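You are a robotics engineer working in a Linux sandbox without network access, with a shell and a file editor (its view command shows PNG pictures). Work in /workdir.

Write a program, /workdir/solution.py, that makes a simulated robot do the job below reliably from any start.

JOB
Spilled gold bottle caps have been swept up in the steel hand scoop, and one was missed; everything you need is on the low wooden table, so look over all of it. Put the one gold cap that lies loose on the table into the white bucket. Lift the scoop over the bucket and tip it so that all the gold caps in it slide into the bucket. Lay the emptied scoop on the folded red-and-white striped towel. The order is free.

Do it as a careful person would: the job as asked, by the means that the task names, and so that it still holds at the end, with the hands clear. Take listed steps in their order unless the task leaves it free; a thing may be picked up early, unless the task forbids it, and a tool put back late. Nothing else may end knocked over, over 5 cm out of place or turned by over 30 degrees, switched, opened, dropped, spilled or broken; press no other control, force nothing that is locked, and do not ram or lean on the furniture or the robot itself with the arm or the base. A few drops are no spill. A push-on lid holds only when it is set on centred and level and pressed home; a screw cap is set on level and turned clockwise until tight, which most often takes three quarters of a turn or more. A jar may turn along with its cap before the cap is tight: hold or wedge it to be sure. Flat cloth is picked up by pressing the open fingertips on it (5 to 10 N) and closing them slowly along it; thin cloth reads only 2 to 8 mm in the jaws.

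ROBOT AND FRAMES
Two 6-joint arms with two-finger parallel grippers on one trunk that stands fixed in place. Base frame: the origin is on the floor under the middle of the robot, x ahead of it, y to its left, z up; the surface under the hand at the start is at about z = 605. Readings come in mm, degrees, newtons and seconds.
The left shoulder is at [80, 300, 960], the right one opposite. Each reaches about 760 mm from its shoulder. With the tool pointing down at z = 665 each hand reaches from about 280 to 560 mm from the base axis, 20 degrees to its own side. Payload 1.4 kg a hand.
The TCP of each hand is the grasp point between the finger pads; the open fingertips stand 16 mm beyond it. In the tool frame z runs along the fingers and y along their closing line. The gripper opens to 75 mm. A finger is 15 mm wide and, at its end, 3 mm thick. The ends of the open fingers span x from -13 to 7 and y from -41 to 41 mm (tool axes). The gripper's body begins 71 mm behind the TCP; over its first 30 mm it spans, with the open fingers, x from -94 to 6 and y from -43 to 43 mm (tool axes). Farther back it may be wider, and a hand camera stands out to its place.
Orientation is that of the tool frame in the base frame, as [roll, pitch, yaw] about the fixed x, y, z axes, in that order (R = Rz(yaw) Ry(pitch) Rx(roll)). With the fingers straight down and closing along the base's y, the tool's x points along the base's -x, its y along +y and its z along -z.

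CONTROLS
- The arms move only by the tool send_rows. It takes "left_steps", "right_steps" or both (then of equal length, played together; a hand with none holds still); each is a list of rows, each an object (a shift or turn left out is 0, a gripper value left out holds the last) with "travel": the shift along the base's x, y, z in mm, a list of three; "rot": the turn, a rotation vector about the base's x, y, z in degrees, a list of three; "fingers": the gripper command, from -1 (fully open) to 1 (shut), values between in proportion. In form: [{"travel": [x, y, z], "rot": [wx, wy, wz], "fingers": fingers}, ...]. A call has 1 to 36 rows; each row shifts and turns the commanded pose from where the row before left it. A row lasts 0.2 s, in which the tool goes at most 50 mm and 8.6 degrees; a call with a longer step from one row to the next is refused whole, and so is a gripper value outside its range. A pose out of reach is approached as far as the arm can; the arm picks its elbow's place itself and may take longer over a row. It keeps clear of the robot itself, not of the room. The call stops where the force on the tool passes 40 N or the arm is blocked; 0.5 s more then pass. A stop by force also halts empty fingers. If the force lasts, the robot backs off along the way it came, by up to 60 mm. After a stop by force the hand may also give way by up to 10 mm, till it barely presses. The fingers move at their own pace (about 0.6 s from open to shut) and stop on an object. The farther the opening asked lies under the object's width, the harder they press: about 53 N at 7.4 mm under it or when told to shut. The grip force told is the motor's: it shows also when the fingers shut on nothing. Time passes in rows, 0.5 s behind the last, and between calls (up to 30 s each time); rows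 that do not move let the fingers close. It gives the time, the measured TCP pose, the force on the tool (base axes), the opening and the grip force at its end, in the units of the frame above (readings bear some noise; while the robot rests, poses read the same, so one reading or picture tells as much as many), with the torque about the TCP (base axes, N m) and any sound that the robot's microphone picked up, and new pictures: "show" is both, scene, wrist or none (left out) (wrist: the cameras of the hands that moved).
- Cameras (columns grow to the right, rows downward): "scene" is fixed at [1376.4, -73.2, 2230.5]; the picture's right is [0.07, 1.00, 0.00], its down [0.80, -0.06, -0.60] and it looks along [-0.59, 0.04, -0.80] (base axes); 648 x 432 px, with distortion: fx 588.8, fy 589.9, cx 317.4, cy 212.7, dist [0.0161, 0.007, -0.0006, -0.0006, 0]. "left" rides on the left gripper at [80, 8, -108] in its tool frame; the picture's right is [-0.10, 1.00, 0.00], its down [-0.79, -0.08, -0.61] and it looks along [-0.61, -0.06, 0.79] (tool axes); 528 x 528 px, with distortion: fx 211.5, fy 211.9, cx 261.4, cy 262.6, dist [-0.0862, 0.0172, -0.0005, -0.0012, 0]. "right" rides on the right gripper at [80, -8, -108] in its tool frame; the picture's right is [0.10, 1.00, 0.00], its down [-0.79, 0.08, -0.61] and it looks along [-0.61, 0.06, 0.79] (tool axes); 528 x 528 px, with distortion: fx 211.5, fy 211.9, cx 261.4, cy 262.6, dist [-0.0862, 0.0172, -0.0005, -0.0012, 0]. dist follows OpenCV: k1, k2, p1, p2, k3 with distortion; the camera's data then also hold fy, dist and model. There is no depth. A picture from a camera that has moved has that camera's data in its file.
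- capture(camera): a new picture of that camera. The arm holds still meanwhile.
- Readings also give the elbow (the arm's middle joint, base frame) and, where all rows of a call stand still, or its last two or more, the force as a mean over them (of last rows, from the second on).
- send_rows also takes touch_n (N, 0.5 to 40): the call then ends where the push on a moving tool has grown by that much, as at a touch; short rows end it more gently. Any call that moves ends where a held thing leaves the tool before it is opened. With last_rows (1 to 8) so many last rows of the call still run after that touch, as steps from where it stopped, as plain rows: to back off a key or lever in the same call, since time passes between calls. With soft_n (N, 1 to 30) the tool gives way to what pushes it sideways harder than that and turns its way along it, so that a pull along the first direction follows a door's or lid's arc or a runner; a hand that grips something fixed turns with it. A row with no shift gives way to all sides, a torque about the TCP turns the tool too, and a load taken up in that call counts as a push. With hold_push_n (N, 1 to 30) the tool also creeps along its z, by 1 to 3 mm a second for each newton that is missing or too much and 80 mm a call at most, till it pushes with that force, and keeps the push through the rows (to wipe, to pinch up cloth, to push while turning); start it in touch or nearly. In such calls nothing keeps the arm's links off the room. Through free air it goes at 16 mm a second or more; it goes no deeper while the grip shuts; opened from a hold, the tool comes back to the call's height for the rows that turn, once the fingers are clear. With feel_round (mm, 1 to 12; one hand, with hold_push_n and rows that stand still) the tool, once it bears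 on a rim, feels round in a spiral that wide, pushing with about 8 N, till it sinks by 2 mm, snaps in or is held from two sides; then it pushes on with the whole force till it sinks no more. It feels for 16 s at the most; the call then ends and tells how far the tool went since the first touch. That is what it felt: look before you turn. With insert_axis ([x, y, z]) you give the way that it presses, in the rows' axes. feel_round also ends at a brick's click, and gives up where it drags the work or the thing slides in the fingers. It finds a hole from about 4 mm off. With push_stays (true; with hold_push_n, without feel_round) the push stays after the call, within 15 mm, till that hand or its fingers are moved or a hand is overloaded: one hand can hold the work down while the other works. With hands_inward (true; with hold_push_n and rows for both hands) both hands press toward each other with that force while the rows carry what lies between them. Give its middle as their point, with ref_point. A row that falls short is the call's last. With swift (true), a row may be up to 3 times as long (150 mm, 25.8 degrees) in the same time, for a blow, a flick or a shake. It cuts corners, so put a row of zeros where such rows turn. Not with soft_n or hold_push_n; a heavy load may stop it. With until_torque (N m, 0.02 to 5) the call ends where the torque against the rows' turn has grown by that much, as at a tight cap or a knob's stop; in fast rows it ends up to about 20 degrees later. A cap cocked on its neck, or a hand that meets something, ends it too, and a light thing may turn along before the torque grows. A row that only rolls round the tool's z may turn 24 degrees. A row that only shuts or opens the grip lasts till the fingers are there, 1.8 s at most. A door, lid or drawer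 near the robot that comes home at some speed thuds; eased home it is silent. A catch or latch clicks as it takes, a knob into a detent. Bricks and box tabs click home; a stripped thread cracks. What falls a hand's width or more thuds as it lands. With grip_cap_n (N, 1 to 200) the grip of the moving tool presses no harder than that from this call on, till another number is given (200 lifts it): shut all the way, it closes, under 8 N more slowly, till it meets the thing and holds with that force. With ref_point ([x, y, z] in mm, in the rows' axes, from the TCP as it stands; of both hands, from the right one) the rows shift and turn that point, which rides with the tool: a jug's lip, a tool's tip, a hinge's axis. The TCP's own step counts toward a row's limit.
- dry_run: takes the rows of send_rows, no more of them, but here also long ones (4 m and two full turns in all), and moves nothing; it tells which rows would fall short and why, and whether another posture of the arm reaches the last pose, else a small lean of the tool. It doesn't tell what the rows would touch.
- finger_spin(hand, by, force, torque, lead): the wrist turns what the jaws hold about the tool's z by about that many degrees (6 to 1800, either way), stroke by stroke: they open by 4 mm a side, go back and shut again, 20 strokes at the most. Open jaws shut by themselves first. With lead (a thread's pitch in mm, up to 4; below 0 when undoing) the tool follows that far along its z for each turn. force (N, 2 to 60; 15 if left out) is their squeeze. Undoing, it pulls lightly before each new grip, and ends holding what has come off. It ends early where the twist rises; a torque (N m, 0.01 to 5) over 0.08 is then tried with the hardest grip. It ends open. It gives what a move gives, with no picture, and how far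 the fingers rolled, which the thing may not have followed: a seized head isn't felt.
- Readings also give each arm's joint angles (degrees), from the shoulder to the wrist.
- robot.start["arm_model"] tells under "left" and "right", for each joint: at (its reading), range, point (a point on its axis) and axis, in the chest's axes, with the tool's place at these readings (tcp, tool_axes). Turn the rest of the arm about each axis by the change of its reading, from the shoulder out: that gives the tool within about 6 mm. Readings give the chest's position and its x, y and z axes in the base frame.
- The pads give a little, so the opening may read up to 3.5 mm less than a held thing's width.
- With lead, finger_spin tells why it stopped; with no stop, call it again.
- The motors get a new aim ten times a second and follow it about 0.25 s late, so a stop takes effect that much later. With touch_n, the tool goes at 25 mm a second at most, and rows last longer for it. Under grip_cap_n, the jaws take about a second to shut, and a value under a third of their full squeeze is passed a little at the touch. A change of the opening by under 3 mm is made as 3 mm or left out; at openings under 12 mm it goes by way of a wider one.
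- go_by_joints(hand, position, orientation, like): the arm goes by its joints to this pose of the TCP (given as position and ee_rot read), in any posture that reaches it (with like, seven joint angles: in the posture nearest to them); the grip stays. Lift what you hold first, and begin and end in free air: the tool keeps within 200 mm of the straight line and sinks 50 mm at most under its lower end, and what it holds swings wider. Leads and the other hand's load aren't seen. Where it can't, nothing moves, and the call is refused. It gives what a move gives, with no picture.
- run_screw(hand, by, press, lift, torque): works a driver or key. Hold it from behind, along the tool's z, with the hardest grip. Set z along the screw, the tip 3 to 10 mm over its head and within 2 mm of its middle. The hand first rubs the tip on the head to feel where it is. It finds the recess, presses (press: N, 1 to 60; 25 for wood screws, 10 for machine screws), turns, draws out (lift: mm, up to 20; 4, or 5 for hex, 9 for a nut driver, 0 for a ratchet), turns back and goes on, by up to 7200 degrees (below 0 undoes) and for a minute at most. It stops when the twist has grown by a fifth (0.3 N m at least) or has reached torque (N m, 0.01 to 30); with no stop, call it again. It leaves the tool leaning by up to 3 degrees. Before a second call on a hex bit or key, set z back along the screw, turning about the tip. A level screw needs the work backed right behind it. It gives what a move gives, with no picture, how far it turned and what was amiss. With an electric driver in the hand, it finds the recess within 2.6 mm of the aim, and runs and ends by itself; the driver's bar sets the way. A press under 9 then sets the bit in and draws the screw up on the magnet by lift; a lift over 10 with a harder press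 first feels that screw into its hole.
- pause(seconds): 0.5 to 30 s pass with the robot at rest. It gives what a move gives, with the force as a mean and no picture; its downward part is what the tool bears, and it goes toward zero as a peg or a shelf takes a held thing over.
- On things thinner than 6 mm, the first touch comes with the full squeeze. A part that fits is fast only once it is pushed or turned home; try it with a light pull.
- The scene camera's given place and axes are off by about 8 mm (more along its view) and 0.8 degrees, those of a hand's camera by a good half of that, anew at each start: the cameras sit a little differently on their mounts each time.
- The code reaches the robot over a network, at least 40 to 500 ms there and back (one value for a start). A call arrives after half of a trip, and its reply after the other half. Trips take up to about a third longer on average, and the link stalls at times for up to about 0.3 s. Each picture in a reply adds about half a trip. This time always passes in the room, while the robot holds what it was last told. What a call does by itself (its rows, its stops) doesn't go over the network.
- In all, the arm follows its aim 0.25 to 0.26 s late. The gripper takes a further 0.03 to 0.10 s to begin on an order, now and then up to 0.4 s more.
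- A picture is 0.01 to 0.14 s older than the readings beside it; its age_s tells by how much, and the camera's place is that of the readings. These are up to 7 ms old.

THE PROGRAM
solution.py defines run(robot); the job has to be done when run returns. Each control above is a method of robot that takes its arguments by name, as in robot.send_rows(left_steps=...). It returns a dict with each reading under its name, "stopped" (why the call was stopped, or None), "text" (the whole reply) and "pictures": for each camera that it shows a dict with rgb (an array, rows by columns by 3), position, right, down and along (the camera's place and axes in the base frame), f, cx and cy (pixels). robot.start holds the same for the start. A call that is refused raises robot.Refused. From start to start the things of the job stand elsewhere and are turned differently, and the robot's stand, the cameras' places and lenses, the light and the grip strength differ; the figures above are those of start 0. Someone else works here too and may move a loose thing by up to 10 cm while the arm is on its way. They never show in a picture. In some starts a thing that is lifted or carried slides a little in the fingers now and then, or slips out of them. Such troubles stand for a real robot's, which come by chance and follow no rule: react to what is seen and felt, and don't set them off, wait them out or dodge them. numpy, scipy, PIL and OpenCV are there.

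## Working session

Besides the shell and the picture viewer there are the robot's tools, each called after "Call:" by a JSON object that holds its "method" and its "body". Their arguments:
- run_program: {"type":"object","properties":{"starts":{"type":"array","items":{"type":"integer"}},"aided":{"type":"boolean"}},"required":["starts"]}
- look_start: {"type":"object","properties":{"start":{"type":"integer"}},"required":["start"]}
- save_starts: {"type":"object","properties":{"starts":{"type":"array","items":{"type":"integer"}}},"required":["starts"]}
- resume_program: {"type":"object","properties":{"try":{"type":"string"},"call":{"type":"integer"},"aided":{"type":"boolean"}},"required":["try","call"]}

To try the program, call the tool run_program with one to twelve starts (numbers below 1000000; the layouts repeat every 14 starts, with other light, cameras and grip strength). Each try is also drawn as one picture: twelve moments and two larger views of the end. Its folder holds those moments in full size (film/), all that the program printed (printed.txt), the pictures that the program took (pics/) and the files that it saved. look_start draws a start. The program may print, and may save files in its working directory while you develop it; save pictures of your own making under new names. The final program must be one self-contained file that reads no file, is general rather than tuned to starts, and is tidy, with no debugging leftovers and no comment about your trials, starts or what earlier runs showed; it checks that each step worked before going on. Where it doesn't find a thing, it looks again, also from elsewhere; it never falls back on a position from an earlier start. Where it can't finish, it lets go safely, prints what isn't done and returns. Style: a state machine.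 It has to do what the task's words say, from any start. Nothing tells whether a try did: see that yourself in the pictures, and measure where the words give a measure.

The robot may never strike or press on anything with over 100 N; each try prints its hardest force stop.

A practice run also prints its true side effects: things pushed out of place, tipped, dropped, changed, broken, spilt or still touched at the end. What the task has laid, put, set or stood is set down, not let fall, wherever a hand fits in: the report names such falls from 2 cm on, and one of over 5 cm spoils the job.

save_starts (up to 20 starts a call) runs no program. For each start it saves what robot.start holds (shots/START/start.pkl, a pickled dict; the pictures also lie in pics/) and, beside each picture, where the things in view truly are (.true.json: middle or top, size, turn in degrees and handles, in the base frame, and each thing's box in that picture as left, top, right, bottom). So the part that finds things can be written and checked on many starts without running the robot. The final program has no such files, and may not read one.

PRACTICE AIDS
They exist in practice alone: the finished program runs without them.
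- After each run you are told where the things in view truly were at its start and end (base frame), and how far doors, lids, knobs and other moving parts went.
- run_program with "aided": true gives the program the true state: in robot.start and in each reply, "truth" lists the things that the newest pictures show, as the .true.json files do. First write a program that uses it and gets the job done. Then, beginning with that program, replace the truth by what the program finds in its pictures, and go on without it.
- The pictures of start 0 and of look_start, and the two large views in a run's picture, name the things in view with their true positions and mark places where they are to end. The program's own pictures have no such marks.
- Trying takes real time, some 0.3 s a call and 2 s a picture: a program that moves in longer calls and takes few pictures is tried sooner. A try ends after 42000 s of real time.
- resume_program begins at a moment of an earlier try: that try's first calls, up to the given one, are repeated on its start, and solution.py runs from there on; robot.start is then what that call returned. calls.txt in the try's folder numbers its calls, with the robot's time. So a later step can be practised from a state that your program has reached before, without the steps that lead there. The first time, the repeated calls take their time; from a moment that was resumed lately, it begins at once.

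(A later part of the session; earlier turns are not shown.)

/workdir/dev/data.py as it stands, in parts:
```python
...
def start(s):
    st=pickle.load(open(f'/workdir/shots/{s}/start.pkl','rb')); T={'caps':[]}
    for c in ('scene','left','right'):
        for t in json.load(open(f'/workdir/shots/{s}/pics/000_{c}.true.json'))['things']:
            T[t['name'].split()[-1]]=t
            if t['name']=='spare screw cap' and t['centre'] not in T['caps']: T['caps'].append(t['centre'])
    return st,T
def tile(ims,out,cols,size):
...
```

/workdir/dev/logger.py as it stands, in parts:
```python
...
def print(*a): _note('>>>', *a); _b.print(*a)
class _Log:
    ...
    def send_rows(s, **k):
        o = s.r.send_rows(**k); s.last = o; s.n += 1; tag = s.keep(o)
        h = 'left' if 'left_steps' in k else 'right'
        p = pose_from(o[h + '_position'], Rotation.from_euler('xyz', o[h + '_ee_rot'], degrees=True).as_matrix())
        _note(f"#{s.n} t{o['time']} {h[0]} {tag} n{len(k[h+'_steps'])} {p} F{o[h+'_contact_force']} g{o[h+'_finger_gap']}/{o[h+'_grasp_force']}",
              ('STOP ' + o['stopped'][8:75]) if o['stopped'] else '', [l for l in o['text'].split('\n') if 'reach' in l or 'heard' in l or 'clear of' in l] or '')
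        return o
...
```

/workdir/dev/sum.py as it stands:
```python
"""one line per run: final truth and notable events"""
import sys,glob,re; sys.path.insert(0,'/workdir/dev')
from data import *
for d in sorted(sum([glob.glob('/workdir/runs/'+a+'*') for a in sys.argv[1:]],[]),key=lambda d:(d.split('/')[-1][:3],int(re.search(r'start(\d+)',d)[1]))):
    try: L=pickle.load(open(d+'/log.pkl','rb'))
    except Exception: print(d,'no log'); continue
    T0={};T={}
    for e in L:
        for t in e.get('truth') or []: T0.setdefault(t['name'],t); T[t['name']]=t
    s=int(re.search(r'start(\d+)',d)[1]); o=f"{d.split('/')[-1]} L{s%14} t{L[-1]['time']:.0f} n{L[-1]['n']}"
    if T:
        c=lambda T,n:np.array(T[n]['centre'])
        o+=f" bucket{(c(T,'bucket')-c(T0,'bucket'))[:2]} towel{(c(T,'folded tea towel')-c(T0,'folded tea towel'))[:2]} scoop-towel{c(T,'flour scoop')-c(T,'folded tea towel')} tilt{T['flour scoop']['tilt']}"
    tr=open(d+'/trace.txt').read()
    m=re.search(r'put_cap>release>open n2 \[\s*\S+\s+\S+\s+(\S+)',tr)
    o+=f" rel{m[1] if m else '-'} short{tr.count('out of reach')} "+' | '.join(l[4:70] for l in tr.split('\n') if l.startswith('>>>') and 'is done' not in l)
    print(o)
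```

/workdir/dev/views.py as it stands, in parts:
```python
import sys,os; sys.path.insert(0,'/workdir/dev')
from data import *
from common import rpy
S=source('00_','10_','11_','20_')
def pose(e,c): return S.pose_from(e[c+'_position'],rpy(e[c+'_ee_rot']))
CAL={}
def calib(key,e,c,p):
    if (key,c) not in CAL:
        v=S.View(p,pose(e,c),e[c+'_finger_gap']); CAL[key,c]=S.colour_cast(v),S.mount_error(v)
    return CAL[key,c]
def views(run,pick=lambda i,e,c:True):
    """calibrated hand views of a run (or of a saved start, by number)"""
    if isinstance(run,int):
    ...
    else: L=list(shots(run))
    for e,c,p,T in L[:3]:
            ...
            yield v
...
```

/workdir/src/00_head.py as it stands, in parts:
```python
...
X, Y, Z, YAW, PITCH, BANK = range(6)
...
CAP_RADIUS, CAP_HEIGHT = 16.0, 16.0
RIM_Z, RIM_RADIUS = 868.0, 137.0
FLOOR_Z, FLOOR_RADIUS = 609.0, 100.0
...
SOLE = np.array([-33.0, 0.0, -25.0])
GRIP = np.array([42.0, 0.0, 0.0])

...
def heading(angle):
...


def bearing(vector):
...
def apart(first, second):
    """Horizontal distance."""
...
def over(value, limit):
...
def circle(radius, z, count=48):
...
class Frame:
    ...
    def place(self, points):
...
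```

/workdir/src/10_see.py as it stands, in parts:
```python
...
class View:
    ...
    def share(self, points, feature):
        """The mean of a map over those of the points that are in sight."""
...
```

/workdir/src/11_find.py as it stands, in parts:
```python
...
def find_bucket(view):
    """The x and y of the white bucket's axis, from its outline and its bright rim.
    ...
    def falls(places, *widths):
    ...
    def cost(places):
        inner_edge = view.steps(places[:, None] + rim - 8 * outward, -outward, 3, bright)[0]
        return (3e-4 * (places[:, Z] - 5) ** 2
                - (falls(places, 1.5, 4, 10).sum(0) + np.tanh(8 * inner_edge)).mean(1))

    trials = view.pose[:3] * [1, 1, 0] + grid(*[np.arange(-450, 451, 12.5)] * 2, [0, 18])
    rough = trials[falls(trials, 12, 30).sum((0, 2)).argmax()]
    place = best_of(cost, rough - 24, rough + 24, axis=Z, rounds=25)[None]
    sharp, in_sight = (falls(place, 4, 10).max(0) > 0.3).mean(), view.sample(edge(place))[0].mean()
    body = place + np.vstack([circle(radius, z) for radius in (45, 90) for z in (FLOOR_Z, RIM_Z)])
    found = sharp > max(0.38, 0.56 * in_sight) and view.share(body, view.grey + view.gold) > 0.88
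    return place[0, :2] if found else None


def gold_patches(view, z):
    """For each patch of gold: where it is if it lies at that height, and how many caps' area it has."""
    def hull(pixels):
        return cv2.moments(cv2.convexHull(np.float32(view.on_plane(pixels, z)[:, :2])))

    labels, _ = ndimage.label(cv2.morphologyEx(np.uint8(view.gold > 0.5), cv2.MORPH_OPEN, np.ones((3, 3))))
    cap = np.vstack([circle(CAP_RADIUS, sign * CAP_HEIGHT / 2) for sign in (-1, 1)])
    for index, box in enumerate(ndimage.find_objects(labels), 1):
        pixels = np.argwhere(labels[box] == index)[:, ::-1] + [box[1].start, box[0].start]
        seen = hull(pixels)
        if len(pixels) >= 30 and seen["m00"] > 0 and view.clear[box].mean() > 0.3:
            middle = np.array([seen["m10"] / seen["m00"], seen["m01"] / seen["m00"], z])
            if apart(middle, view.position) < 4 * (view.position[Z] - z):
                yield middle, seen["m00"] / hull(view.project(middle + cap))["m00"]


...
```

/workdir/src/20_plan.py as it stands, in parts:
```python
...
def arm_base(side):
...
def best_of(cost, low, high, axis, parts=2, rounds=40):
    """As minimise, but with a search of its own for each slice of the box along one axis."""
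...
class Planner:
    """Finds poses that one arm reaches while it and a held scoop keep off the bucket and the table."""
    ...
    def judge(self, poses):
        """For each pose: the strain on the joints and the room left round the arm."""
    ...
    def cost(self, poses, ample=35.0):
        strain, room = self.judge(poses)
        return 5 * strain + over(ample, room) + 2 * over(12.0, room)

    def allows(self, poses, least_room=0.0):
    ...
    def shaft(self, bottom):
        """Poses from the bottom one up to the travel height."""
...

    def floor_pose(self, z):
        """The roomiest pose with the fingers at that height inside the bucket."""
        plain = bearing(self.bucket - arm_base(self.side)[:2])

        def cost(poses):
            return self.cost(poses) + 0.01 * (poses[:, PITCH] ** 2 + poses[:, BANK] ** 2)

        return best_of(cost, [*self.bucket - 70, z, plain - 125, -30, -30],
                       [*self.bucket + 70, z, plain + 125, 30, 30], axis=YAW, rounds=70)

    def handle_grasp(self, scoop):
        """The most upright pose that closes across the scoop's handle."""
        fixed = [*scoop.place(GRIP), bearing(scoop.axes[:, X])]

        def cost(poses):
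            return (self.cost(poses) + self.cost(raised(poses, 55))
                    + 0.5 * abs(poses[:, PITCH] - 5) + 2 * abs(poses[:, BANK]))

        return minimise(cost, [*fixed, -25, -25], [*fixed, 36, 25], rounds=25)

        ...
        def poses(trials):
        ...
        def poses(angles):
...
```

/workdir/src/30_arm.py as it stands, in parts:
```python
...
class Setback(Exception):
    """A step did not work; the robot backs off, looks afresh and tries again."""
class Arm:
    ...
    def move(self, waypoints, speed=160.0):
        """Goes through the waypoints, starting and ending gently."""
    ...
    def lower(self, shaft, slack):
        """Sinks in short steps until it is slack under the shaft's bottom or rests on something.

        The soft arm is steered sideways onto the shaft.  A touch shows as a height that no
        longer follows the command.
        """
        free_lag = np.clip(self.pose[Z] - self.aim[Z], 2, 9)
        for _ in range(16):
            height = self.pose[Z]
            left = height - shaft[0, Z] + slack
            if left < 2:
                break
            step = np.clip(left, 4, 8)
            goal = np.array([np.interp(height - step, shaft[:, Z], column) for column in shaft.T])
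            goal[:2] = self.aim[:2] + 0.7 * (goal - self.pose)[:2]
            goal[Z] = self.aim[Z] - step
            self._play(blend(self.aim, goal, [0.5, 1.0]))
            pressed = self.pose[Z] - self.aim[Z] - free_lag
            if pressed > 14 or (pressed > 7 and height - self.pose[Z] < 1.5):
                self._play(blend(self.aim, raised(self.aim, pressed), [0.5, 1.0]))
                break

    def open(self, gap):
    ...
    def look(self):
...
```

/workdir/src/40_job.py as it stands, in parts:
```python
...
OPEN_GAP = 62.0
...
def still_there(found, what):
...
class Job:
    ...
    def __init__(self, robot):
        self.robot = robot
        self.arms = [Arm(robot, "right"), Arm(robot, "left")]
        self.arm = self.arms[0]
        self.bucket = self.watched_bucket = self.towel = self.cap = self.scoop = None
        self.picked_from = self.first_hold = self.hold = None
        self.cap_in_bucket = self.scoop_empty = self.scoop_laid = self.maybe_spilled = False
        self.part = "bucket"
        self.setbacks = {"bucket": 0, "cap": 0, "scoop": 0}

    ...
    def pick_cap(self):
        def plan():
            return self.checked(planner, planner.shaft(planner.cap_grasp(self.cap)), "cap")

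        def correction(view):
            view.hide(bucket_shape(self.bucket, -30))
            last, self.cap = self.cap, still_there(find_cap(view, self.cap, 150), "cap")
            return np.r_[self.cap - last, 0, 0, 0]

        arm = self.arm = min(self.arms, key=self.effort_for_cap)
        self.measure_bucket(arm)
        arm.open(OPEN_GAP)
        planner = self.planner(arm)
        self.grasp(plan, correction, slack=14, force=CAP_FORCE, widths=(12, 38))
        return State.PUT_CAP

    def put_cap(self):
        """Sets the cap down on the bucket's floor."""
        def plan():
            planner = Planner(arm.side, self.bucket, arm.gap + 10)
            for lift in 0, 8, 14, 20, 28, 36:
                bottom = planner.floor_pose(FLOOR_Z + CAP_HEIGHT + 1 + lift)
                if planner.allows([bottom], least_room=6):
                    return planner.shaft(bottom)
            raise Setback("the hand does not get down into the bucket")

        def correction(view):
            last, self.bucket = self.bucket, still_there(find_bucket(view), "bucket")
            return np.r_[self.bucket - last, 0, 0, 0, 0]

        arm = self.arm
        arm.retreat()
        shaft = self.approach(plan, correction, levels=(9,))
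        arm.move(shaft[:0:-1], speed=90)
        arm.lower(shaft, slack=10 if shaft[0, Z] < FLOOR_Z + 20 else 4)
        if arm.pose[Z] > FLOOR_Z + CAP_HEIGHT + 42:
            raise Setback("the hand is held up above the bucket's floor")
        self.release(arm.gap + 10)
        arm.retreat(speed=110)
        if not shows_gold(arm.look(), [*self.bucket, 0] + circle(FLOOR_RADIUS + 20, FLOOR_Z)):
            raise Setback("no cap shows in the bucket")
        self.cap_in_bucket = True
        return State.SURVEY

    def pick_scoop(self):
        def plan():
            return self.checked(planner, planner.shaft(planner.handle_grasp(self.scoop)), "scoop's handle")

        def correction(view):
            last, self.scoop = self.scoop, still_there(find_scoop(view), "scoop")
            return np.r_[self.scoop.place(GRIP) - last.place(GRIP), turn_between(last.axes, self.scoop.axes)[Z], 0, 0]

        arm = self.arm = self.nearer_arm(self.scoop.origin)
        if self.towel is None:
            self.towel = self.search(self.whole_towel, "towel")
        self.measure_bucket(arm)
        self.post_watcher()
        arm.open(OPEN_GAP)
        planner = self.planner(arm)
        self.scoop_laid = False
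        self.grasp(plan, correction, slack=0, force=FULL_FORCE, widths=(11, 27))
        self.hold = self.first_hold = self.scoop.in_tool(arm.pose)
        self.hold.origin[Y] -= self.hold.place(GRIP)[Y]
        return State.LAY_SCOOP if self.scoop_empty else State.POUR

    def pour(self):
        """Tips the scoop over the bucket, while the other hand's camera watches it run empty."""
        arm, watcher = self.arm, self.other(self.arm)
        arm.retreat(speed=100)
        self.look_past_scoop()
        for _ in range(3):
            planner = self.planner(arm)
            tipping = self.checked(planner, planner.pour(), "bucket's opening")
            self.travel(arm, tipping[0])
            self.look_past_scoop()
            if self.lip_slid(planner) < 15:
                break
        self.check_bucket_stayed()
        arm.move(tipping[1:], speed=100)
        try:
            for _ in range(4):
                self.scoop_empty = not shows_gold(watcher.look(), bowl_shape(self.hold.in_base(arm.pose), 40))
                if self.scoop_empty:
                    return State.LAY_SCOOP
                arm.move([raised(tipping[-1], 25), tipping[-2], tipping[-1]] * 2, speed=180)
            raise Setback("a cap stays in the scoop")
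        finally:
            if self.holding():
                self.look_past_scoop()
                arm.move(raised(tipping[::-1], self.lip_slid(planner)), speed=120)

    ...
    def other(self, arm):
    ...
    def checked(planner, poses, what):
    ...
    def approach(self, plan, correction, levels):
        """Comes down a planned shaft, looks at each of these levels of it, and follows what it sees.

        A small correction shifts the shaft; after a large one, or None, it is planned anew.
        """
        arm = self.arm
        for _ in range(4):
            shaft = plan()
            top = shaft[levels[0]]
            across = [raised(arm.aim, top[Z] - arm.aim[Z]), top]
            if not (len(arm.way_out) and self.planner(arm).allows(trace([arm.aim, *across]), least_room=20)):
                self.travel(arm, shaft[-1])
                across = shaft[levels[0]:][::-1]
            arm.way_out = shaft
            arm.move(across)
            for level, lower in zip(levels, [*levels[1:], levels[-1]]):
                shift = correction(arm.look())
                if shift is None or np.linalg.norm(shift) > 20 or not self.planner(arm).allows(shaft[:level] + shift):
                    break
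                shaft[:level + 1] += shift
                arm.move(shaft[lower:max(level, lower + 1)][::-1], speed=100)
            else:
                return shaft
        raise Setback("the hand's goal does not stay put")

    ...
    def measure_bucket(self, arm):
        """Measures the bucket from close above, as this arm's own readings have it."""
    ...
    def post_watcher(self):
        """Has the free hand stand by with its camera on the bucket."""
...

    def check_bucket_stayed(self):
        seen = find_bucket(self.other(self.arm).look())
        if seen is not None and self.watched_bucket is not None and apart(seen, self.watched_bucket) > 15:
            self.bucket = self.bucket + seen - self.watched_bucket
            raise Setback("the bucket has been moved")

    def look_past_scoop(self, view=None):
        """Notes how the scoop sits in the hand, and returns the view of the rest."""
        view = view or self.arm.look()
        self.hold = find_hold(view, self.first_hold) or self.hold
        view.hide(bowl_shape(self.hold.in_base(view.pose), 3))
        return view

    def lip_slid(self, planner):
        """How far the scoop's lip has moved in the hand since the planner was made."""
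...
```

```bash
cd /workdir && python dev/sum.py 010; dev/pr 010_start35 165 | grep -v "lower n2\|mount_error\|look_for\|find_cap None" | sed -n '1,110p'
```

```text
010_start24 L10 t171 n95 bucket[-3.  3.] towel[0. 0.] scoop-towel[12.  1. 29.] tilt1 rel661. short0 
010_start31 L3 t165 n96 bucket[3. 0.] towel[0. 0.] scoop-towel[12. -5. 29.] tilt1 rel633.2 short0 
010_start32 L4 t165 n107 bucket[3. 0.] towel[0. 0.] scoop-towel[11. -1. 29.] tilt3 rel627.2 short0 
010_start33 L5 t167 n101 bucket[0. 0.] towel[0. 0.] scoop-towel[ 15. -11.  29.] tilt2 rel625.5 short0 
010_start34 L6 t149 n97 bucket[-21. -49.] towel[0. 0.] scoop-towel[14. -3. 29.] tilt2 rel628.4 short0 
010_start35 L7 t426 n274 bucket[2. 1.] towel[0. 0.] scoop-towel[ 22. 221.  13.] tilt0 rel626.6 short0 PUT_CAP: stopped in row 6 (right hand): the held thing left the to | POUR: stopped in row 18 (left hand): the held thing left the tool | PICK_SCOOP: the arm does not get at the scoop's handle | PICK_SCOOP: the arm does not get at the scoop's handle | PICK_SCOOP: the arm does not get at the scoop's handle | PICK_SCOOP: the arm does not get at the scoop's handle | PICK_SCOOP: the arm does not get at the scoop's handle | Not done: the scoop is not emptied into the bucket; the scoop is n
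010_start36 L8 t197 n95 bucket[1. 0.] towel[0. 0.] scoop-towel[10. -4. 29.] tilt3 rel626.3 short0 
010_start37 L9 t168 n99 bucket[1. 0.] towel[0. 0.] scoop-towel[ 6. -2. 30.] tilt21 rel627. short0 
 truth {'bucket': ([500, 0, 737], -90, 0), 'scoop': ([450, 310, 626], 0, 0), 'towel': ([340, 170, 613], -90, 0), 'caps': [[395, -201, 613], [450, 308, 622], [414, 30
 find_bucket [501 0.8]
 find_scoop (([456.7, 319.2, 630 ]), ([0.5, 0 , 0 ]))
 find_cap [ 404.7 -186.1 613 ]
#8 t11.8 r pick_cap>measure_bucket>travel n13 [464.8 -24.3 953.6 33.7 18.9 0.2] F[-6.5, -5.2, -3.4] g75.1/0 
#9 capture right pic6 pick_cap>measure_bucket
 find_bucket [491.5 8.2]
#10 t13.7 r pick_cap>open n2 [465.2 -24.2 953.2 33.8 18.5 0.2] F[-5.5, -5, -2.8] g62.1/0.1 
#11 t17.8 r pick_cap>grasp>approach>travel n15 [ 388.2 -208.7 931.5 -56.6 -2.7 2.4] F[5.8, 0.8, 1.5] g62.1/0 
#12 t20 r pick_cap>grasp>approach n8 [ 392.5 -200.9 765.2 -56 -2.1 3 ] F[-0.7, -0.3, 0.5] g62.1/0.1 
#13 capture right pic7 pick_cap>grasp>approach
 find_cap [ 396.6 -191.5 613 ]
#14 t22.5 r pick_cap>grasp>approach n8 [ 396.3 -191.2 659.2 -60 -1.8 0.3] F[-3.5, -1.5, 2.5] g62.1/0 
#15 capture right pic8 pick_cap>grasp>approach
 find_cap [ 395 -198.2 613 ]
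#16 t23.8 r pick_cap>grasp>approach n3 [ 397.1 -194.4 658.7 -60.2 -1.7 0.4] F[0.3, 1.4, 1] g62.1/0.1 
#24 capture right pic9 pick_cap>grasp
 find_cap [ 395.6 -200.2 613 ]
#25 t34 r pick_cap>grasp>grip n3 [ 398.1 -195.6 623.1 -60.1 -2 0.6] F[1, 0.6, 2.8] g31.9/15.6 
#26 t35.9 r put_cap>retreat n12 [ 381.9 -201.9 744.1 -55.9 -2 1.9] F[-0.9, 1.1, -0.7] g17/0.1 STOP in row 6 (right hand): the held thing left the tool; the commanded
>>> PUT_CAP: stopped in row 6 (right hand): the held thing left the tool
#27 t38.9 r recover>retreat n12 [ 384.5 -209.4 929.4 -57 -2.8 1.7] F[-3.1, 0.2, -3.2] g0/12.4 
 truth {'caps': [[369, -234, 613], [450, 308, 622], [414, 309, 621]]}
 find_bucket [499.8 0.9]
 find_scoop (([455 , 319.4, 630 ]), ([0.8, 0 , 0 ]))
 find_cap [ 376 -218.9 613 ]
#32 t46.5 r pick_cap>measure_bucket>travel n13 [462.2 -24.7 954.4 34.1 18.7 0.2] F[-1.5, -1.2, -2.5] g0/11.8 
#33 capture right pic13 pick_cap>measure_bucket
 find_bucket [493.1 3.7]
#34 t48.5 r pick_cap>open n2 [462 -24.4 954.3 34.3 18.7 0.2] F[-2.8, -3.1, 0.2] g61.8/0.1 
#35 t51.4 r pick_cap>grasp>approach>travel n10 [ 375.5 -218.9 931.4 -18.6 -0.3 0.1] F[3.3, 0.5, 1] g61.8/0 
#36 t53.6 r pick_cap>grasp>approach n8 [ 378.9 -218.1 764.4 -19 0.6 0.5] F[-0.5, -0.4, 1.9] g61.8/0.1 
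#37 capture right pic14 pick_cap>grasp>approach
 find_cap [ 368.1 -225 613 ]
#38 t55.9 r pick_cap>grasp>approach n8 [ 365.4 -223.8 658.1 -19 0.1 0.2] F[-2.6, -0.5, 1.8] g61.8/0.1 
#39 capture right pic15 pick_cap>grasp>approach
 find_cap [ 367.8 -229.9 613 ]
#40 t57.3 r pick_cap>grasp>approach n3 [ 366.4 -227.1 658.3 -18.8 0.2 0.2] F[-1.6, 0, 1.4] g61.8/0.1 
#48 capture right pic16 pick_cap>grasp
 find_cap [ 368.2 -231.6 613 ]
#49 t67.4 r pick_cap>grasp>grip n3 [ 369 -227.5 622.1 -18.7 0.1 0.5] F[-0.5, -0.9, 2.5] g31.6/17.8 
#50 t70.4 r put_cap>retreat n12 [ 373.3 -219.7 929.9 -19 -1 -0.1] F[1.9, 0.4, -2.6] g31.3/15.6 
#51 t76.6 r put_cap>approach>travel n26 [533.4 -19.3 939.4 151.3 -20.6 -2.8] F[-7.2, -8.2, -2.3] g31.3/16.9 
#52 t77.8 r put_cap>approach n3 [533.4 -19.3 939.5 151.3 -20.6 -2.8] F[-6.1, -6.1, -2.2] g31.3/17.5 
#53 capture right pic17 put_cap>approach
 truth {'caps': [[539, -21, 930], [450, 308, 622], [414, 309, 621]]}
 find_bucket [502 5.1]
#54 t79.6 r put_cap>approach n3 [543.1 -14.8 939.9 151.5 -20.8 -3.1] F[-1.1, 0.3, 0.5] g31.3/17.1 
#55 t83.8 r put_cap n18 [534 -10 666.6 152 -17.1 -2.5] F[-8.6, -8.3, 4.5] g31.1/17.3 
#63 t91.6 r put_cap>release>open n2 [529 -8.1 626.6 151.8 -15.5 -2.1] F[-1.5, -0.6, 2] g41/0.1 
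#64 t95.6 r put_cap>retreat n17 [542.2 -15 937.8 151.7 -20.4 -2.9] F[-7.4, -6.7, -2.8] g41/0 
#65 capture right pic18 put_cap
 truth {'bucket': ([502, 1, 737], -90, 0), 'caps': [[539, -14, 617], [450, 308, 622], [414, 309, 621]]}
 shows_gold True
 find_scoop (([455.3, 318.9, 630 ]), ([0.7, 0 , 0 ]))
 find_towel [324 183 3]
#71 t105.5 l pick_scoop>measure_bucket>travel n13 [465 31.8 950.1 -32.9 17.9 0.1] F[-7.8, 5.4, -3.5] g75.1/0 
#72 capture left pic23 pick_scoop>measure_bucket
 find_bucket [498.3 4.9]
#73 t109.2 l pick_scoop>post_watcher>travel n13 [332.4 328.3 957.4 0.1 4.6 0.7] F[-0.8, -0.5, 0.1] g75.1/0 
#74 t112.6 r pick_scoop>post_watcher>travel n14 [ 368.8 -299.4 1049 67 47.6 -0 ] F[-2.3, 2.3, -3.4] g41/0.1 
#75 capture right pic24 pick_scoop>post_watcher
 find_bucket [515.3 13.7]
#76 t114.3 l pick_scoop>open n2 [332.4 329 957.4 0.1 4.7 0.6] F[3.2, -0.5, 0.3] g62.1/0.2 
#77 t116.6 l pick_scoop>grasp>approach>travel n8 [496.7 320.9 936.4 0.6 4.8 0.3] F[-11.4, 0, -3.2] g62.1/0 
#78 t118.7 l pick_scoop>grasp>approach n8 [501.8 319.9 771 0.5 5.4 0.3] F[0.7, 0.2, 1.9] g62.1/0.1 
#79 capture left pic25 pick_scoop>grasp>approach
 find_scoop (([466.3, 312.6, 630 ]), ([0.9, 0 , 0 ]))
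#80 t121.4 l pick_scoop>grasp>approach n8 [507.3 314.5 666.7 1.1 4.6 0.2] F[-7.1, -0.2, 3.1] g62.1/0.1 
#81 capture left pic26 pick_scoop>grasp>approach
 find_scoop (([469.1, 310.6, 630 ]), ([0.2, 0 , 0 ]))
#82 t123 l pick_scoop>grasp>approach n3 [512.7 313.1 666.9 0.8 5.2 0.2] F[-4.4, -0.6, 1.1] g62.1/0.1 
#88 capture left pic27 pick_scoop>grasp
 find_scoop (([471.5, 310.2, 630 ]), ([-0.7, 0 , 0 ]))
#89 t129.8 l pick_scoop>grasp>grip n3 [512.1 310.5 629.8 0.5 4.8 0.2] F[-1.2, -0.2, 1.6] g21.1/60.4 
#90 t134.1 l pour>retreat n18 [495.2 317.6 925.5 1.1 3.7 0.3] F[-0.1, -1.2, -1.8] g0/45.6 STOP in row 18 (left hand): the held thing left the tool; the commanded ['h
>>> POUR: stopped in row 18 (left hand): the held thing left the tool
#91 t135.5 l recover>release>open n2 [495.1 317.1 925.2 1 3.6 0.3] F[-0.7, -0.3, 1] g61.8/0 ['heard: thud']
 truth {'scoop': ([362, 391, 626], -176, 0), 'caps': [[539, -14, 617], [441, 340, 621], [170, 235, 8]]}
 find_bucket [493 15]
 find_scoop (([327.5, 394.6, 630 ]), ([-176.9, 0 , 0 ]))
#118 t178.7 l pick_scoop>measure_bucket>travel n12 [454.5 42.5 952.8 -33.5 18 -0.2] F[-10.2, 7, -5.4] g61.8/0 
#119 capture left pic40 pick_scoop>measure_bucket
 find_bucket [499.1 4.1]
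#120 t182.2 l pick_scoop>post_watcher>travel n12 [331.3 329.6 958.5 0 4.9 0.3] F[0.7, -1.1, -0.8] g61.8/0 
#121 t184.6 r pick_scoop>post_watcher>travel n9 [ 371.3 -300.8 1048.8 67 46.9 0.1] F[2.7, -1.9, 2.6] g41/0.1 
#122 capture right pic41 pick_scoop>post_watcher
 find_bucket None
#123 t186 l pick_scoop>open n2 [331.2 329.6 958.5 0 4.9 0.3] F[2.5, -0.4, 0.2] g61.8/0.2 
>>> PICK_SCOOP: the arm does not get at the scoop's handle
 find_bucket [491.1 15.8]
 find_scoop (([327.3, 394.8, 630 ]), ([-177., 0., 0]))
#149 t226.9 l pick_scoop>measure_bucket>travel n12 [451 43.7 950.7 -33.7 17.9 -0.2] F[-8.6, 6.4, -2.8] g61.8/0.1 
#150 capture left pic54 pick_scoop>measure_bucket
 find_bucket [497.9 6 ]
#151 t230.5 l pick_scoop>post_watcher>travel n12 [331.8 330 957.4 -0.1 5.2 0.3] F[2.8, -2, 1.1] g61.8/0.1 
#152 t232.8 r pick_scoop>post_watcher>travel n9 [ 370.8 -299.1 1046.6 67.2 47 0.2] F[-0.5, 0.7, -0.9] g41/0.1 
#153 capture right pic55 pick_scoop>post_watcher
 find_bucket [517.2 11.4]
#154 t234.4 l pick_scoop>open n2 [331.4 330.3 957.3 -0.1 5.2 0.3] F[3.2, -0.4, 0.2] g61.8/0 
>>> PICK_SCOOP: the arm does not get at the scoop's handle
 find_bucket [492.3 15 ]
 find_scoop (([327.5, 394.4, 630 ]), ([-176.8, 0 , 0 ]))
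#180 t275.6 l pick_scoop>measure_bucket>travel n12 [452.8 41 953.5 -33.8 17.9 -0.2] F[-0.3, 1.7, 0.3] g61.8/0 
#181 capture left pic68 pick_scoop>measure_bucket
 find_bucket [498.4 6 ]
#182 t279.2 l pick_scoop>post_watcher>travel n12 [332.2 330.1 958.3 -0.3 5.2 0.4] F[-0.3, 0.5, -0.1] g61.8/0.1 
#183 t281.6 r pick_scoop>post_watcher>travel n9 [ 370.5 -302.1 1047.5 66.9 47.1 0.1] F[2.2, 0, -1.4] g41/0 
#184 capture right pic69 pick_scoop>post_watcher
 find_bucket [515.6 12.2]
```

```bash
cd /workdir && dev/pr 010_start34 165 | grep -B3 -A4 "'bucket'" | sed -n '6,60p'
```

```text
--
#11 t16.8 r pick_cap>grasp>approach>travel n13 [ 333.2 -249.6 933.4 -40.5 -0 0 ] F[2.5, 0.1, 0.5] g61.9/0 
#12 t19 r pick_cap>grasp>approach n8 [ 333.6 -249.7 762.7 -40.7 0.4 0.5] F[0.4, 0.2, 2] g61.9/0 
#13 capture right pic7 pick_cap>grasp>approach
 truth {'bucket': ([472, -101, 737], -97, 0)}
 mount_error [ 4 -2.3 -0 ]
 find_cap [ 341.7 -252.7 613 ]
#14 t21.5 r pick_cap>grasp>approach n8 [ 337.8 -253.1 658.9 -40.9 -0.1 -0.1] F[-2.1, -0.1, 3.4] g61.9/0.1 
#15 capture right pic8 pick_cap>grasp>approach
--
#27 t42.5 r put_cap>approach>travel n29 [528.9 -89.2 937.8 145.2 -23.5 -2.1] F[-5.1, -5.2, -2.1] g31.6/20.3 
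#28 t43.6 r put_cap>approach n3 [528.9 -89.2 937.9 145.2 -23.5 -2.1] F[-4, -3.6, -0.5] g31.6/19.7 
#29 capture right pic10 put_cap>approach
 truth {'bucket': ([472, -100, 737], -97, 0), 'caps': [[525, -86, 932], [450, 258, 622], [414, 259, 621]]}
 find_bucket [472 -99.4]
#30 t46 r put_cap>approach n4 [ 510.4 -129.9 931.5 142.5 -23.7 -2.4] F[1.5, 1.5, 1] g31.6/19.8 
#31 capture right pic11 put_cap>approach
 truth {'caps': [[507, -125, 922], [450, 258, 622], [414, 259, 621]]}
--
#41 t59.8 r put_cap>release>open n2 [ 511.2 -135.2 628.4 143.9 -22.4 -2.9] F[0, 0.6, 0.8] g41.5/0 
#42 t63.8 r put_cap>retreat n17 [ 509.2 -141.9 925.4 142.6 -23.3 -1.7] F[2, 0.4, -2.6] g41.5/0 
#43 capture right pic12 put_cap
 truth {'bucket': ([479, -99, 737], -96, 0), 'caps': [[512, -140, 617], [450, 258, 622], [414, 259, 621]]}
 shows_gold True
#44 t69.3 r survey>look_for>travel n23 [ 330.4 -329.5 959.9 0.7 4.6 -0.2] F[2.4, 1, 1.5] g41.5/0 
#45 capture left pic13 survey>look_for
 mount_error [-6.9 5.2 4.4]
```

```bash
cd /workdir && sed -n '86,92p' runs/010_start35/calls.txt | cut -c1-150; cat > solution.py <<'E'
def run(robot):
    for i in range(14):
        o = robot.send_rows(left_steps=[{"travel": [0, 0, 10]}] * 2, show="wrist")
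        t = [(x['centre'], x['yaw'], x['tilt']) for x in o.get('truth', []) if x['name'] == 'flour scoop']
        print(o['time'], o['left_position'], o['left_finger_gap'], o['left_grasp_force'], o['left_torque'], t, (o['stopped'] or '')[:60])
        if o['stopped']: break
E
```

```text
86 127.0 s send_rows
87 128.0 s send_rows
88 128.0 s capture
89 129.8 s send_rows
90 134.1 s send_rows
91 135.5 s send_rows
92 137.6 s send_rows
```

Call:
{"method": "resume_program", "body": {"try": "010_start35", "call": 89, "aided": true}}

```text
start 35: the program ran to its end; ended at 144 s after 14 calls; force stops 0; side effects: scoop is still touched; picture: runs/011_start35/film.png
truly, at the start (base frame, mm): spare screw cap middle [395.0, -201.0, 613.0], turned 62.0 degrees; bucket middle [500.0, 0.0, 737.0], turned -90.0 degrees; flour scoop middle [450.0, 310.0, 626.0], turned 0.0 degrees; spare screw cap middle [450.0, 308.0, 622.0], turned -90.0 degrees; spare screw cap middle [414.0, 309.0, 621.0], turned -90.0 degrees; folded tea towel middle [340.0, 170.0, 613.0], turned -90.0 degrees; bucket handle middle [367.0, 0.0, 843.0], turned to 93.0 degrees (shut 93.0, open -93.0)
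truly, at the end (base frame, mm): bucket middle [502.0, 1.0, 737.0], turned -90.0 degrees; flour scoop middle [449.0, 310.0, 890.0], turned 1.0 degrees; spare screw cap middle [449.0, 309.0, 886.0], turned -89.0 degrees; spare screw cap middle [413.0, 308.0, 886.0], turned -90.0 degrees; folded tea towel middle [340.0, 170.0, 613.0], turned -90.0 degrees; bucket handle middle [369.0, 0.0, 843.0], turned to 93.0 degrees (shut 93.0, open -93.0)
truly, parts that move: bucket handle turns from 93 (shut) to -93 (open) degrees: 93 at the start, 93 to 93 on the way, 93 at the end
130.8 [507.0, 310.3, 635.5] 21.1 60.0 [0.04, -0.08, -0.01] [([445.0, 310.0, 631.0], 1.0, 1)] 
131.8 [510.0, 310.2, 656.6] 21.1 59.6 [0.04, -0.14, -0.02] [([448.0, 310.0, 652.0], 1.0, 0)] 
132.8 [511.0, 310.6, 677.1] 21.1 60.2 [-0.01, -0.14, -0.01] [([449.0, 310.0, 672.0], 1.0, 0)] 
133.8 [510.8, 310.1, 696.6] 21.1 60.4 [-0.04, -0.13, -0.02] [([449.0, 310.0, 692.0], 1.0, 0)] 
134.8 [510.0, 310.6, 716.3] 21.1 59.7 [0.02, -0.07, -0.04] [([448.0, 310.0, 711.0], 1.0, 0)] 
135.8 [509.2, 311.9, 734.9] 21.1 59.9 [0.02, -0.13, 0.08] [([447.0, 310.0, 730.0], 1.0, 0)] 
136.9 [507.6, 310.3, 753.5] 21.1 59.9 [-0.01, -0.14, -0.03] [([445.0, 310.0, 749.0], 1.0, 1)] 
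137.9 [508.5, 310.3, 773.7] 21.1 60.4 [0.0, -0.12, -0.03] [([446.0, 310.0, 769.0], 1.0, 1)] 
138.9 [508.7, 309.8, 793.5] 21.1 60.0 [-0.03, -0.11, -0.01] [([446.0, 310.0, 789.0], 1.0, 1)] 
139.9 [508.3, 310.0, 812.6] 21.1 60.1 [0.01, -0.13, 0.0] [([446.0, 310.0, 808.0], 1.0, 1)] 
140.9 [509.5, 310.1, 833.8] 21.1 60.0 [0.03, -0.13, 0.01] [([447.0, 310.0, 829.0], 1.0, 1)] 
142.0 [509.1, 310.1, 854.3] 21.1 60.0 [-0.02, -0.13, 0.03] [([447.0, 310.0, 850.0], 1.0, 1)] 
143.0 [511.6, 309.9, 874.3] 21.1 60.4 [0.03, -0.15, -0.03] [([449.0, 310.0, 870.0], 1.0, 0)] 
144.0 [511.2, 309.6, 894.7] 21.1 59.8 [0.03, -0.18, -0.07] [([449.0, 310.0, 890.0], 1.0, 0)]
```

```bash
cd /workdir && for s in 34 24; do dev/pr 010_start$s 130 | grep "put_cap\|find_bucket" | sed -n '4,22p' | grep -v capture; done; dev/pr 010_start37 150 | grep -A40 "lay_scoop>approach n" | grep -v "survey\|find_cap" | head -36; grep -h -A1 "pour>look_past\|lay_scoop>approach$" runs/010_start*/trace.txt | grep -o "'scoop': ([^)]*)" | awk '{printf "%s ", $NF}'
```

```text
#27 t42.5 r put_cap>approach>travel n29 [528.9 -89.2 937.8 145.2 -23.5 -2.1] F[-5.1, -5.2, -2.1] g31.6/20.3 
#28 t43.6 r put_cap>approach n3 [528.9 -89.2 937.9 145.2 -23.5 -2.1] F[-4, -3.6, -0.5] g31.6/19.7 
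 find_bucket [472 -99.4]
#30 t46 r put_cap>approach n4 [ 510.4 -129.9 931.5 142.5 -23.7 -2.4] F[1.5, 1.5, 1] g31.6/19.8 
 find_bucket [ 471.9 -108.7]
#32 t47.8 r put_cap>approach n3 [ 509.9 -139.6 931.5 142.2 -23.8 -2.2] F[3.7, 4, 1.6] g31.6/19.9 
#33 t51.9 r put_cap n18 [ 506.9 -136.7 665.5 143.5 -22.1 -2.3] F[-4.2, -2.6, 2.8] g31.6/20.1 
#34 t52.9 r put_cap>lower n2 [ 506.5 -136.9 657.2 143.5 -22.1 -2.3] F[-2.8, -1.6, 2.9] g31.6/19.5 
#35 t53.9 r put_cap>lower n2 [ 506.8 -136.8 649.1 143.5 -22.1 -2.2] F[-3.3, -1.7, 2.7] g31.6/19.6 
#36 t54.8 r put_cap>lower n2 [ 507.4 -136.1 640.9 143.5 -22.1 -2.3] F[-5, -2.1, 3.4] g31.6/19.4 
#37 t55.8 r put_cap>lower n2 [ 506.3 -136.2 632.9 143.8 -21.7 -2.3] F[-2.1, -0.9, 2] g31.6/20.3 
#38 t56.8 r put_cap>lower n2 [ 508.3 -136.4 629.8 143.8 -22 -2.4] F[-4.9, -3.3, 5] g31.6/19.4 
#39 t57.7 r put_cap>lower n2 [ 513.7 -135.6 629.2 143.7 -23.1 -3 ] F[-3.8, -2.1, 8.6] g31.6/19.9 
#40 t58.7 r put_cap>lower n2 [ 513.7 -135.5 630.2 143.7 -23.2 -3.2] F[3.2, 2, -2] g31.6/19.3 
#41 t59.8 r put_cap>release>open n2 [ 511.2 -135.2 628.4 143.9 -22.4 -2.9] F[0, 0.6, 0.8] g41.5/0 
#42 t63.8 r put_cap>retreat n17 [ 509.2 -141.9 925.4 142.6 -23.3 -1.7] F[2, 0.4, -2.6] g41.5/0 
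#27 t51.1 r put_cap>approach>travel n29 [632.4 -52.5 940.2 142.4 -12.1 -25.9] F[-8.1, -4.9, -1.9] g31.9/16 
#28 t52.5 r put_cap>approach n3 [632.4 -52.5 940.3 142.4 -12.2 -25.9] F[-7.2, -3.4, -1.9] g31.9/15.4 
 find_bucket [608.9 -38.7]
#30 t54.7 r put_cap>approach n3 [631.2 -47.3 941 142.9 -12.4 -26.1] F[-2.5, -1.9, 0.6] g31.9/16.1 
#31 t58.6 r put_cap n16 [633.6 -30.3 697.6 141.9 -6.5 -21.8] F[-4.2, -1.7, 1.6] g31.9/15.9 
#32 t59.8 r put_cap>lower n2 [632 -31.1 689.6 141.8 -6.3 -21.6] F[2.6, 2.4, 1] g31.9/15.9 
#33 t61 r put_cap>lower n2 [628 -32.3 680.5 141.7 -5.5 -20.8] F[-12.1, -5.4, 3.8] g31.9/16.1 
#34 t62.1 r put_cap>lower n2 [627.3 -34.1 674.8 141.5 -4.7 -20.7] F[1.5, 1.4, 0.5] g31.9/16.2 
#35 t63.3 r put_cap>lower n2 [625.4 -36.3 669.8 141.3 -4.2 -20.5] F[-12.4, -5.4, 4.9] g31.9/16 
#36 t64.4 r put_cap>lower n2 [622.8 -36.7 664 141.6 -3.8 -20.5] F[-6.2, -1.7, 4.5] g31.9/16.1 
#37 t65.6 r put_cap>lower n2 [624.9 -36.1 664.7 141.7 -4.1 -20.9] F[-4.5, -1.9, 3.9] g31.9/16.4 
#38 t66.8 r put_cap>lower n2 [617.4 -40.5 659.9 141.4 -3.4 -19.4] F[4, 1.9, -0.4] g31.9/15.9 
#39 t68.2 r put_cap>release>open n2 [617.5 -41.5 661 141.3 -3.4 -19.6] F[0.4, 0.9, 0.2] g41.9/0 
#40 t71.9 r put_cap>retreat n15 [631.2 -44.8 924.2 142.6 -12.1 -25.1] F[6, 3.2, 0.1] g41.9/0 
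 find_bucket [587.5 -48.2]
 find_bucket [607.6 -67.4]
 find_bucket [607.6 -67.5]
#80 t142.4 l lay_scoop>approach n8 [427 113.4 747.1 47.6 -10.3 0.4] F[-1.2, -0.2, 0.8] g19.8/53 
#81 capture left pic28 lay_scoop>approach
 truth {'scoop': ([391, 69, 730], 48, 11)}
 find_hold (([35.1, 2.3, 11 ]), ([ 0.5, -24.3, -0.1]))
 find_towel [381 63 -3]
#82 t145.5 l lay_scoop>approach n6 [431.3 112.8 681.8 47.6 -10.5 1 ] F[-3.3, 0.8, 2.2] g19.8/52.4 
#83 capture left pic29 lay_scoop>approach
 truth {'scoop': ([395, 67, 665], 48, 11)}
 find_hold (([35.2, 1.9, 13.2]), ([ -0.8, -23 , 0.2]))
 find_towel [384 66 -3]
#84 t147.7 l lay_scoop>approach n3 [435.5 112.7 681.2 47.5 -10.4 0.6] F[-3.7, 1.1, 0.9] g19.8/53.2 
#85 t148.7 l lay_scoop>lower n2 [434.6 114 673.1 47.3 -10.6 0.9] F[-3.9, 0.3, 1.1] g19.8/53.3 
#86 t149.8 l lay_scoop>lower n2 [435.6 114.4 665.9 47.4 -10.6 0.9] F[-7.3, 1.8, 2.7] g19.8/53.1 
#87 t150.8 l lay_scoop>lower n2 [435.6 114 659.6 47.4 -10.5 0.8] F[-2.9, 1.2, 0.8] g19.8/53 
#88 t151.9 l lay_scoop>lower n2 [435.9 113.6 653.1 47.3 -10.4 0.6] F[-3.7, 1.2, 2.4] g19.8/52.9 
#89 t153 l lay_scoop>lower n2 [437.9 114.1 649.8 47.4 -10.3 0.5] F[-6.3, 2.6, 6.7] g19.8/53.4 
#90 t154.3 l lay_scoop>release>open n2 [437.7 113.4 648.8 47.3 -10.2 0.5] F[-1.9, 1.3, 2.4] g49.9/0.1 
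#91 t156.6 l lay_scoop n8 [431.6 113.8 736.4 47.1 -10.9 1.5] F[3, 0.3, -1.2] g49.9/0.1 
#92 t158.1 l lay_scoop>check_laid n4 [381.3 74.1 739 47.3 -0.7 -2.3] F[6.4, -1.4, -4.1] g49.9/0 
#93 capture left pic30 lay_scoop>check_laid
 truth {'scoop': ([396, 68, 643], 48, 21)}
#94 t159.8 l lay_scoop>check_laid n4 [431.3 109.3 745.5 47.4 -10.4 0.6] F[-8.8, 2, 2.7] g49.9/0 
 find_scoop (([403.3, 84.1, 645 ]), ([47., 0., 0]))
 shows_gold False
 find_towel [381 63 -3]
>>> The job is done.
4) 17) 6) 6) 13) 25) 8) 8) 1) 14) 3) 4) 4) 3) 15) 21) 4) 3) 4) 2) 17) 6) 6) 17) 21) 9) 9) 13) 26) 27) 11) 11) 
```

```bash
cd /workdir && cat > /tmp/a.py <<'E'
import sys; sys.path.insert(0,'dev')
from views import *
ims=[]
for run,ids in (('010_start37',(28,30)),('010_start35',(24,41))):
    for v in views(run,lambda i,e,c:i in ids):
        ims.append((v.label,v.rgb))
tile(ims,'/tmp/a.png',4,380)
for s in range(14):
    st,T=start(s); b=T['bucket']['centre']; print(s,b[:2],round(float(S.apart(b,S.arm_base(-1)))),end='; ')
print()
for d in (540,560,580,595,610,625,640,660,690):
    b=S.arm_base(-1)[:2]+d*S.heading(25.); P=S.Planner(-1,b,42)
    o=[]
    for lift in (0,15,30,45,60,90):
        p=P.floor_pose(626+lift); st,room=P.judge(p[None]); o.append(f'{lift}:{room[0]:.0f}/{st[0]:.0f}')
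    print(d,*o,p[3:].round())
E
python /tmp/a.py
```

```text
0 [550.0, -50.0] 550; 1 [500.0, -100.0] 483; 2 [500.0, 0.0] 533; 3 [511.0, -127.0] 483; 4 [500.0, -50.0] 506; 5 [550.0, -50.0] 550; 6 [500.0, -50.0] 506; 7 [500.0, 0.0] 533; 8 [500.0, -50.0] 506; 9 [550.0, -100.0] 529; 10 [600.0, -50.0] 595; 11 [550.0, -50.0] 550; 12 [550.0, -50.0] 550; 13 [500.0, -50.0] 506; 
540 0:15/0 15:19/0 30:23/0 45:25/0 60:27/0 90:31/0 [142. -23.  -3.]
560 0:11/0 15:16/0 30:21/0 45:25/0 60:27/0 90:31/0 [142. -23.  -3.]
580 0:4/0 15:10/0 30:16/0 45:21/0 60:25/0 90:31/0 [142. -23.  -6.]
595 0:-5/0 15:4/0 30:11/0 45:17/0 60:21/0 90:27/0 [142. -19. -12.]
610 0:-13/0 15:-5/0 30:3/0 45:11/0 60:14/0 90:22/0 [143. -13. -20.]
625 0:-22/0 15:-12/0 30:-4/0 45:1/0 60:4/0 90:15/0 [142.  -9. -22.]
640 0:-27/0 15:-23/0 30:-17/0 45:-13/0 60:-8/0 90:7/0 [141.  -4. -26.]
660 0:-46/0 15:-40/0 30:-36/0 45:-31/0 60:-22/0 90:-6/0 [128.   4. -30.]
690 0:-78/0 15:-70/0 30:-66/0 45:-46/0 60:-37/0 90:-28/0 [133.  -6. -30.]
```

View /tmp/a.png

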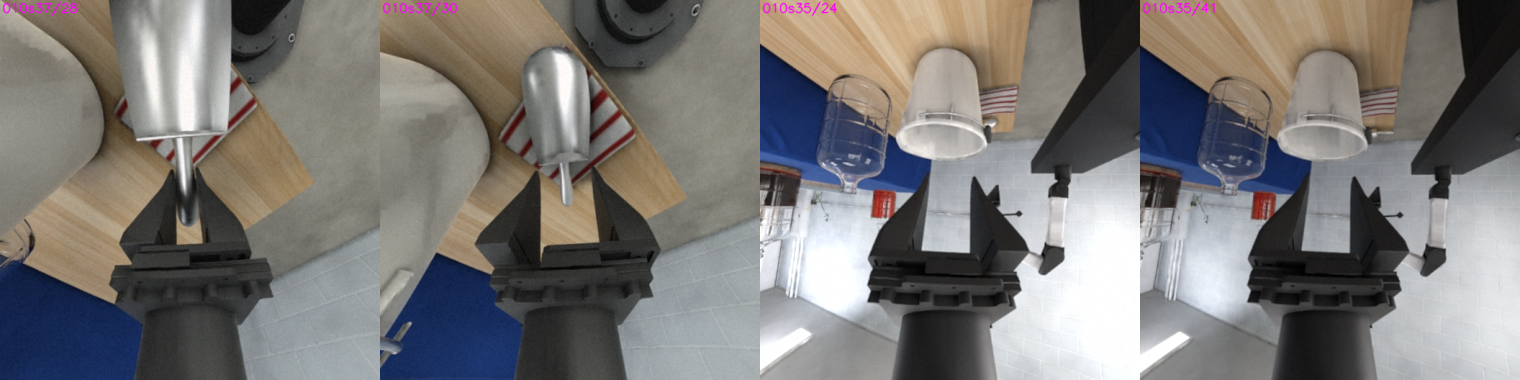

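```bash
cd /workdir && cat > dev/ed.py <<'E'
class Ed:
    def __init__(s,name):
        import glob; s.p=glob.glob(f'/workdir/src/{name}*')[0]; s.s=open(s.p).read()
    def __enter__(s): return s
    def __exit__(s,t,*a):
        if t is None: open(s.p,'w').write(s.s)
    def rep(s,a,b,n=1):
        assert s.s.count(a)==n,(s.s.count(a),a); s.s=s.s.replace(a,b)
    def between(s,a,b,new):
        i=s.s.index(a); j=s.s.index(b,i); s.s=s.s[:i]+new+s.s[j:]
E
python - <<'E'
import sys; sys.path.insert(0,'dev')
from ed import Ed
with Ed('00') as e:
    e.rep("GRIP = np.array([42.0","GRIP = np.array([30.0")
with Ed('11') as e:
    e.between("    sharp, in_sight =","\n\ndef gold_patches",'''    body = place + np.vstack([circle(radius, z) for radius in (45, 90) for z in (FLOOR_Z, RIM_Z)])
    outlined = (falls(place, 4, 10).max(0) > 0.3).mean() > 0.38
    return place[0, :2] if outlined and view.share(body, view.grey + view.gold) > 0.88 else None
''')
with Ed('20') as e:
    e.rep("return 5 * strain + over(ample, room) + 2 * over(12.0, room)","return 10 * strain + over(ample, room) + 2 * over(12.0, room) + 6 * over(3.0, room)")
    e.between("    def floor_pose","    def handle_grasp",'''    def floor_pose(self):
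        """A roomy pose that has a held cap on the bucket's floor, or as near to it as the arm gets."""
        plain = bearing(self.bucket - arm_base(self.side)[:2])
        z = FLOOR_Z + CAP_HEIGHT + 1

        def cost(poses):
            lift = poses[:, Z] - z
            return self.cost(poses) + 0.01 * (poses[:, PITCH:] ** 2).sum(1) + 0.4 * lift + 0.035 * lift ** 2

        return best_of(cost, [*self.bucket - 70, z, plain - 125, -30, -30],
                       [*self.bucket + 70, z + 45, plain + 125, 30, 30], axis=YAW, rounds=80)

''')
with Ed('30') as e:
    e.rep("step = np.clip(left, 4, 8)","step = np.clip(left / 2, 4, 8)")
    e.rep("(pressed > 7 and","(pressed > 5 and")
    e.rep("for _ in range(16):","for _ in range(20):")
with Ed('40') as e:
    e.rep('''            return self.checked(planner, planner.shaft(planner.cap_grasp''','''            planner = self.planner(arm)
            return self.checked(planner, planner.shaft(planner.cap_grasp''')
    e.rep('''            return self.checked(planner, planner.shaft(planner.handle_grasp''','''            planner = self.planner(arm)
            return self.checked(planner, planner.shaft(planner.handle_grasp''')
    e.rep('''        self.measure_bucket(arm)
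        arm.open(OPEN_GAP)
        planner = self.planner(arm)
''','''        self.post_watcher()
        self.measure_bucket(arm)
        arm.open(OPEN_GAP)
''')
    e.rep('''        self.measure_bucket(arm)
        self.post_watcher()
        arm.open(OPEN_GAP)
        planner = self.planner(arm)
''','''        self.post_watcher()
        self.measure_bucket(arm)
        arm.open(OPEN_GAP)
''')
    e.between("            for lift in 0, 8","        arm = self.arm\n",'''            bottom = planner.floor_pose()
            if not planner.allows([bottom], least_room=-6):
                raise Setback("the hand does not get down into the bucket")
            return planner.shaft(bottom)

        def correction(view):
            shift = still_there(find_bucket(view), "bucket") - self.bucket
            shift *= 0.5 if np.linalg.norm(shift) < 25 else 1
            self.bucket = self.bucket + shift
            return np.r_[shift, 0, 0, 0, 0]

''')
    e.rep('''slack=10 if shaft[0, Z] < FLOOR_Z + 20 else 4)
        if arm.pose[Z] > FLOOR_Z + CAP_HEIGHT + 42:''','''slack=3)
        if arm.pose[Z] > max(shaft[0, Z] + 10, FLOOR_Z + CAP_HEIGHT + 35):''')
    e.rep('''            if self.lip_slid(planner) < 15:
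                break
        self.check_bucket_stayed()
''','''            if not self.follow_bucket() and self.lip_slid(planner) < 15:
                break
''')
    e.between("    def check_bucket_stayed","    def look_past_scoop",'''    def follow_bucket(self):
        """Tells whether the free hand has seen the bucket move, and notes its new place."""
        seen = find_bucket(self.other(self.arm).look())
        if seen is None or self.watched_bucket is None or apart(seen, self.watched_bucket) < 15:
            return False
        self.bucket, self.watched_bucket = self.bucket + seen - self.watched_bucket, seen
        if len(self.arm.way_out):
            self.arm.way_out = self.planner(self.arm).shaft(self.arm.aim)
        return True

''')
    e.rep('''                across = shaft[levels[0]:][::-1]
            arm.way_out = shaft
            arm.move(across)
''','''                across = shaft[levels[0]:-1][::-1]
                if len(across) and self.follow_bucket():
                    continue
            arm.way_out = shaft
            arm.move(across)
            if self.follow_bucket():
                continue
''')
    e.rep("        for _ in range(4):\n            shaft = plan()","        for _ in range(5):\n            shaft = plan()")
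E
dev/build dev/logger.py
```

```text
1243 solution.py
```

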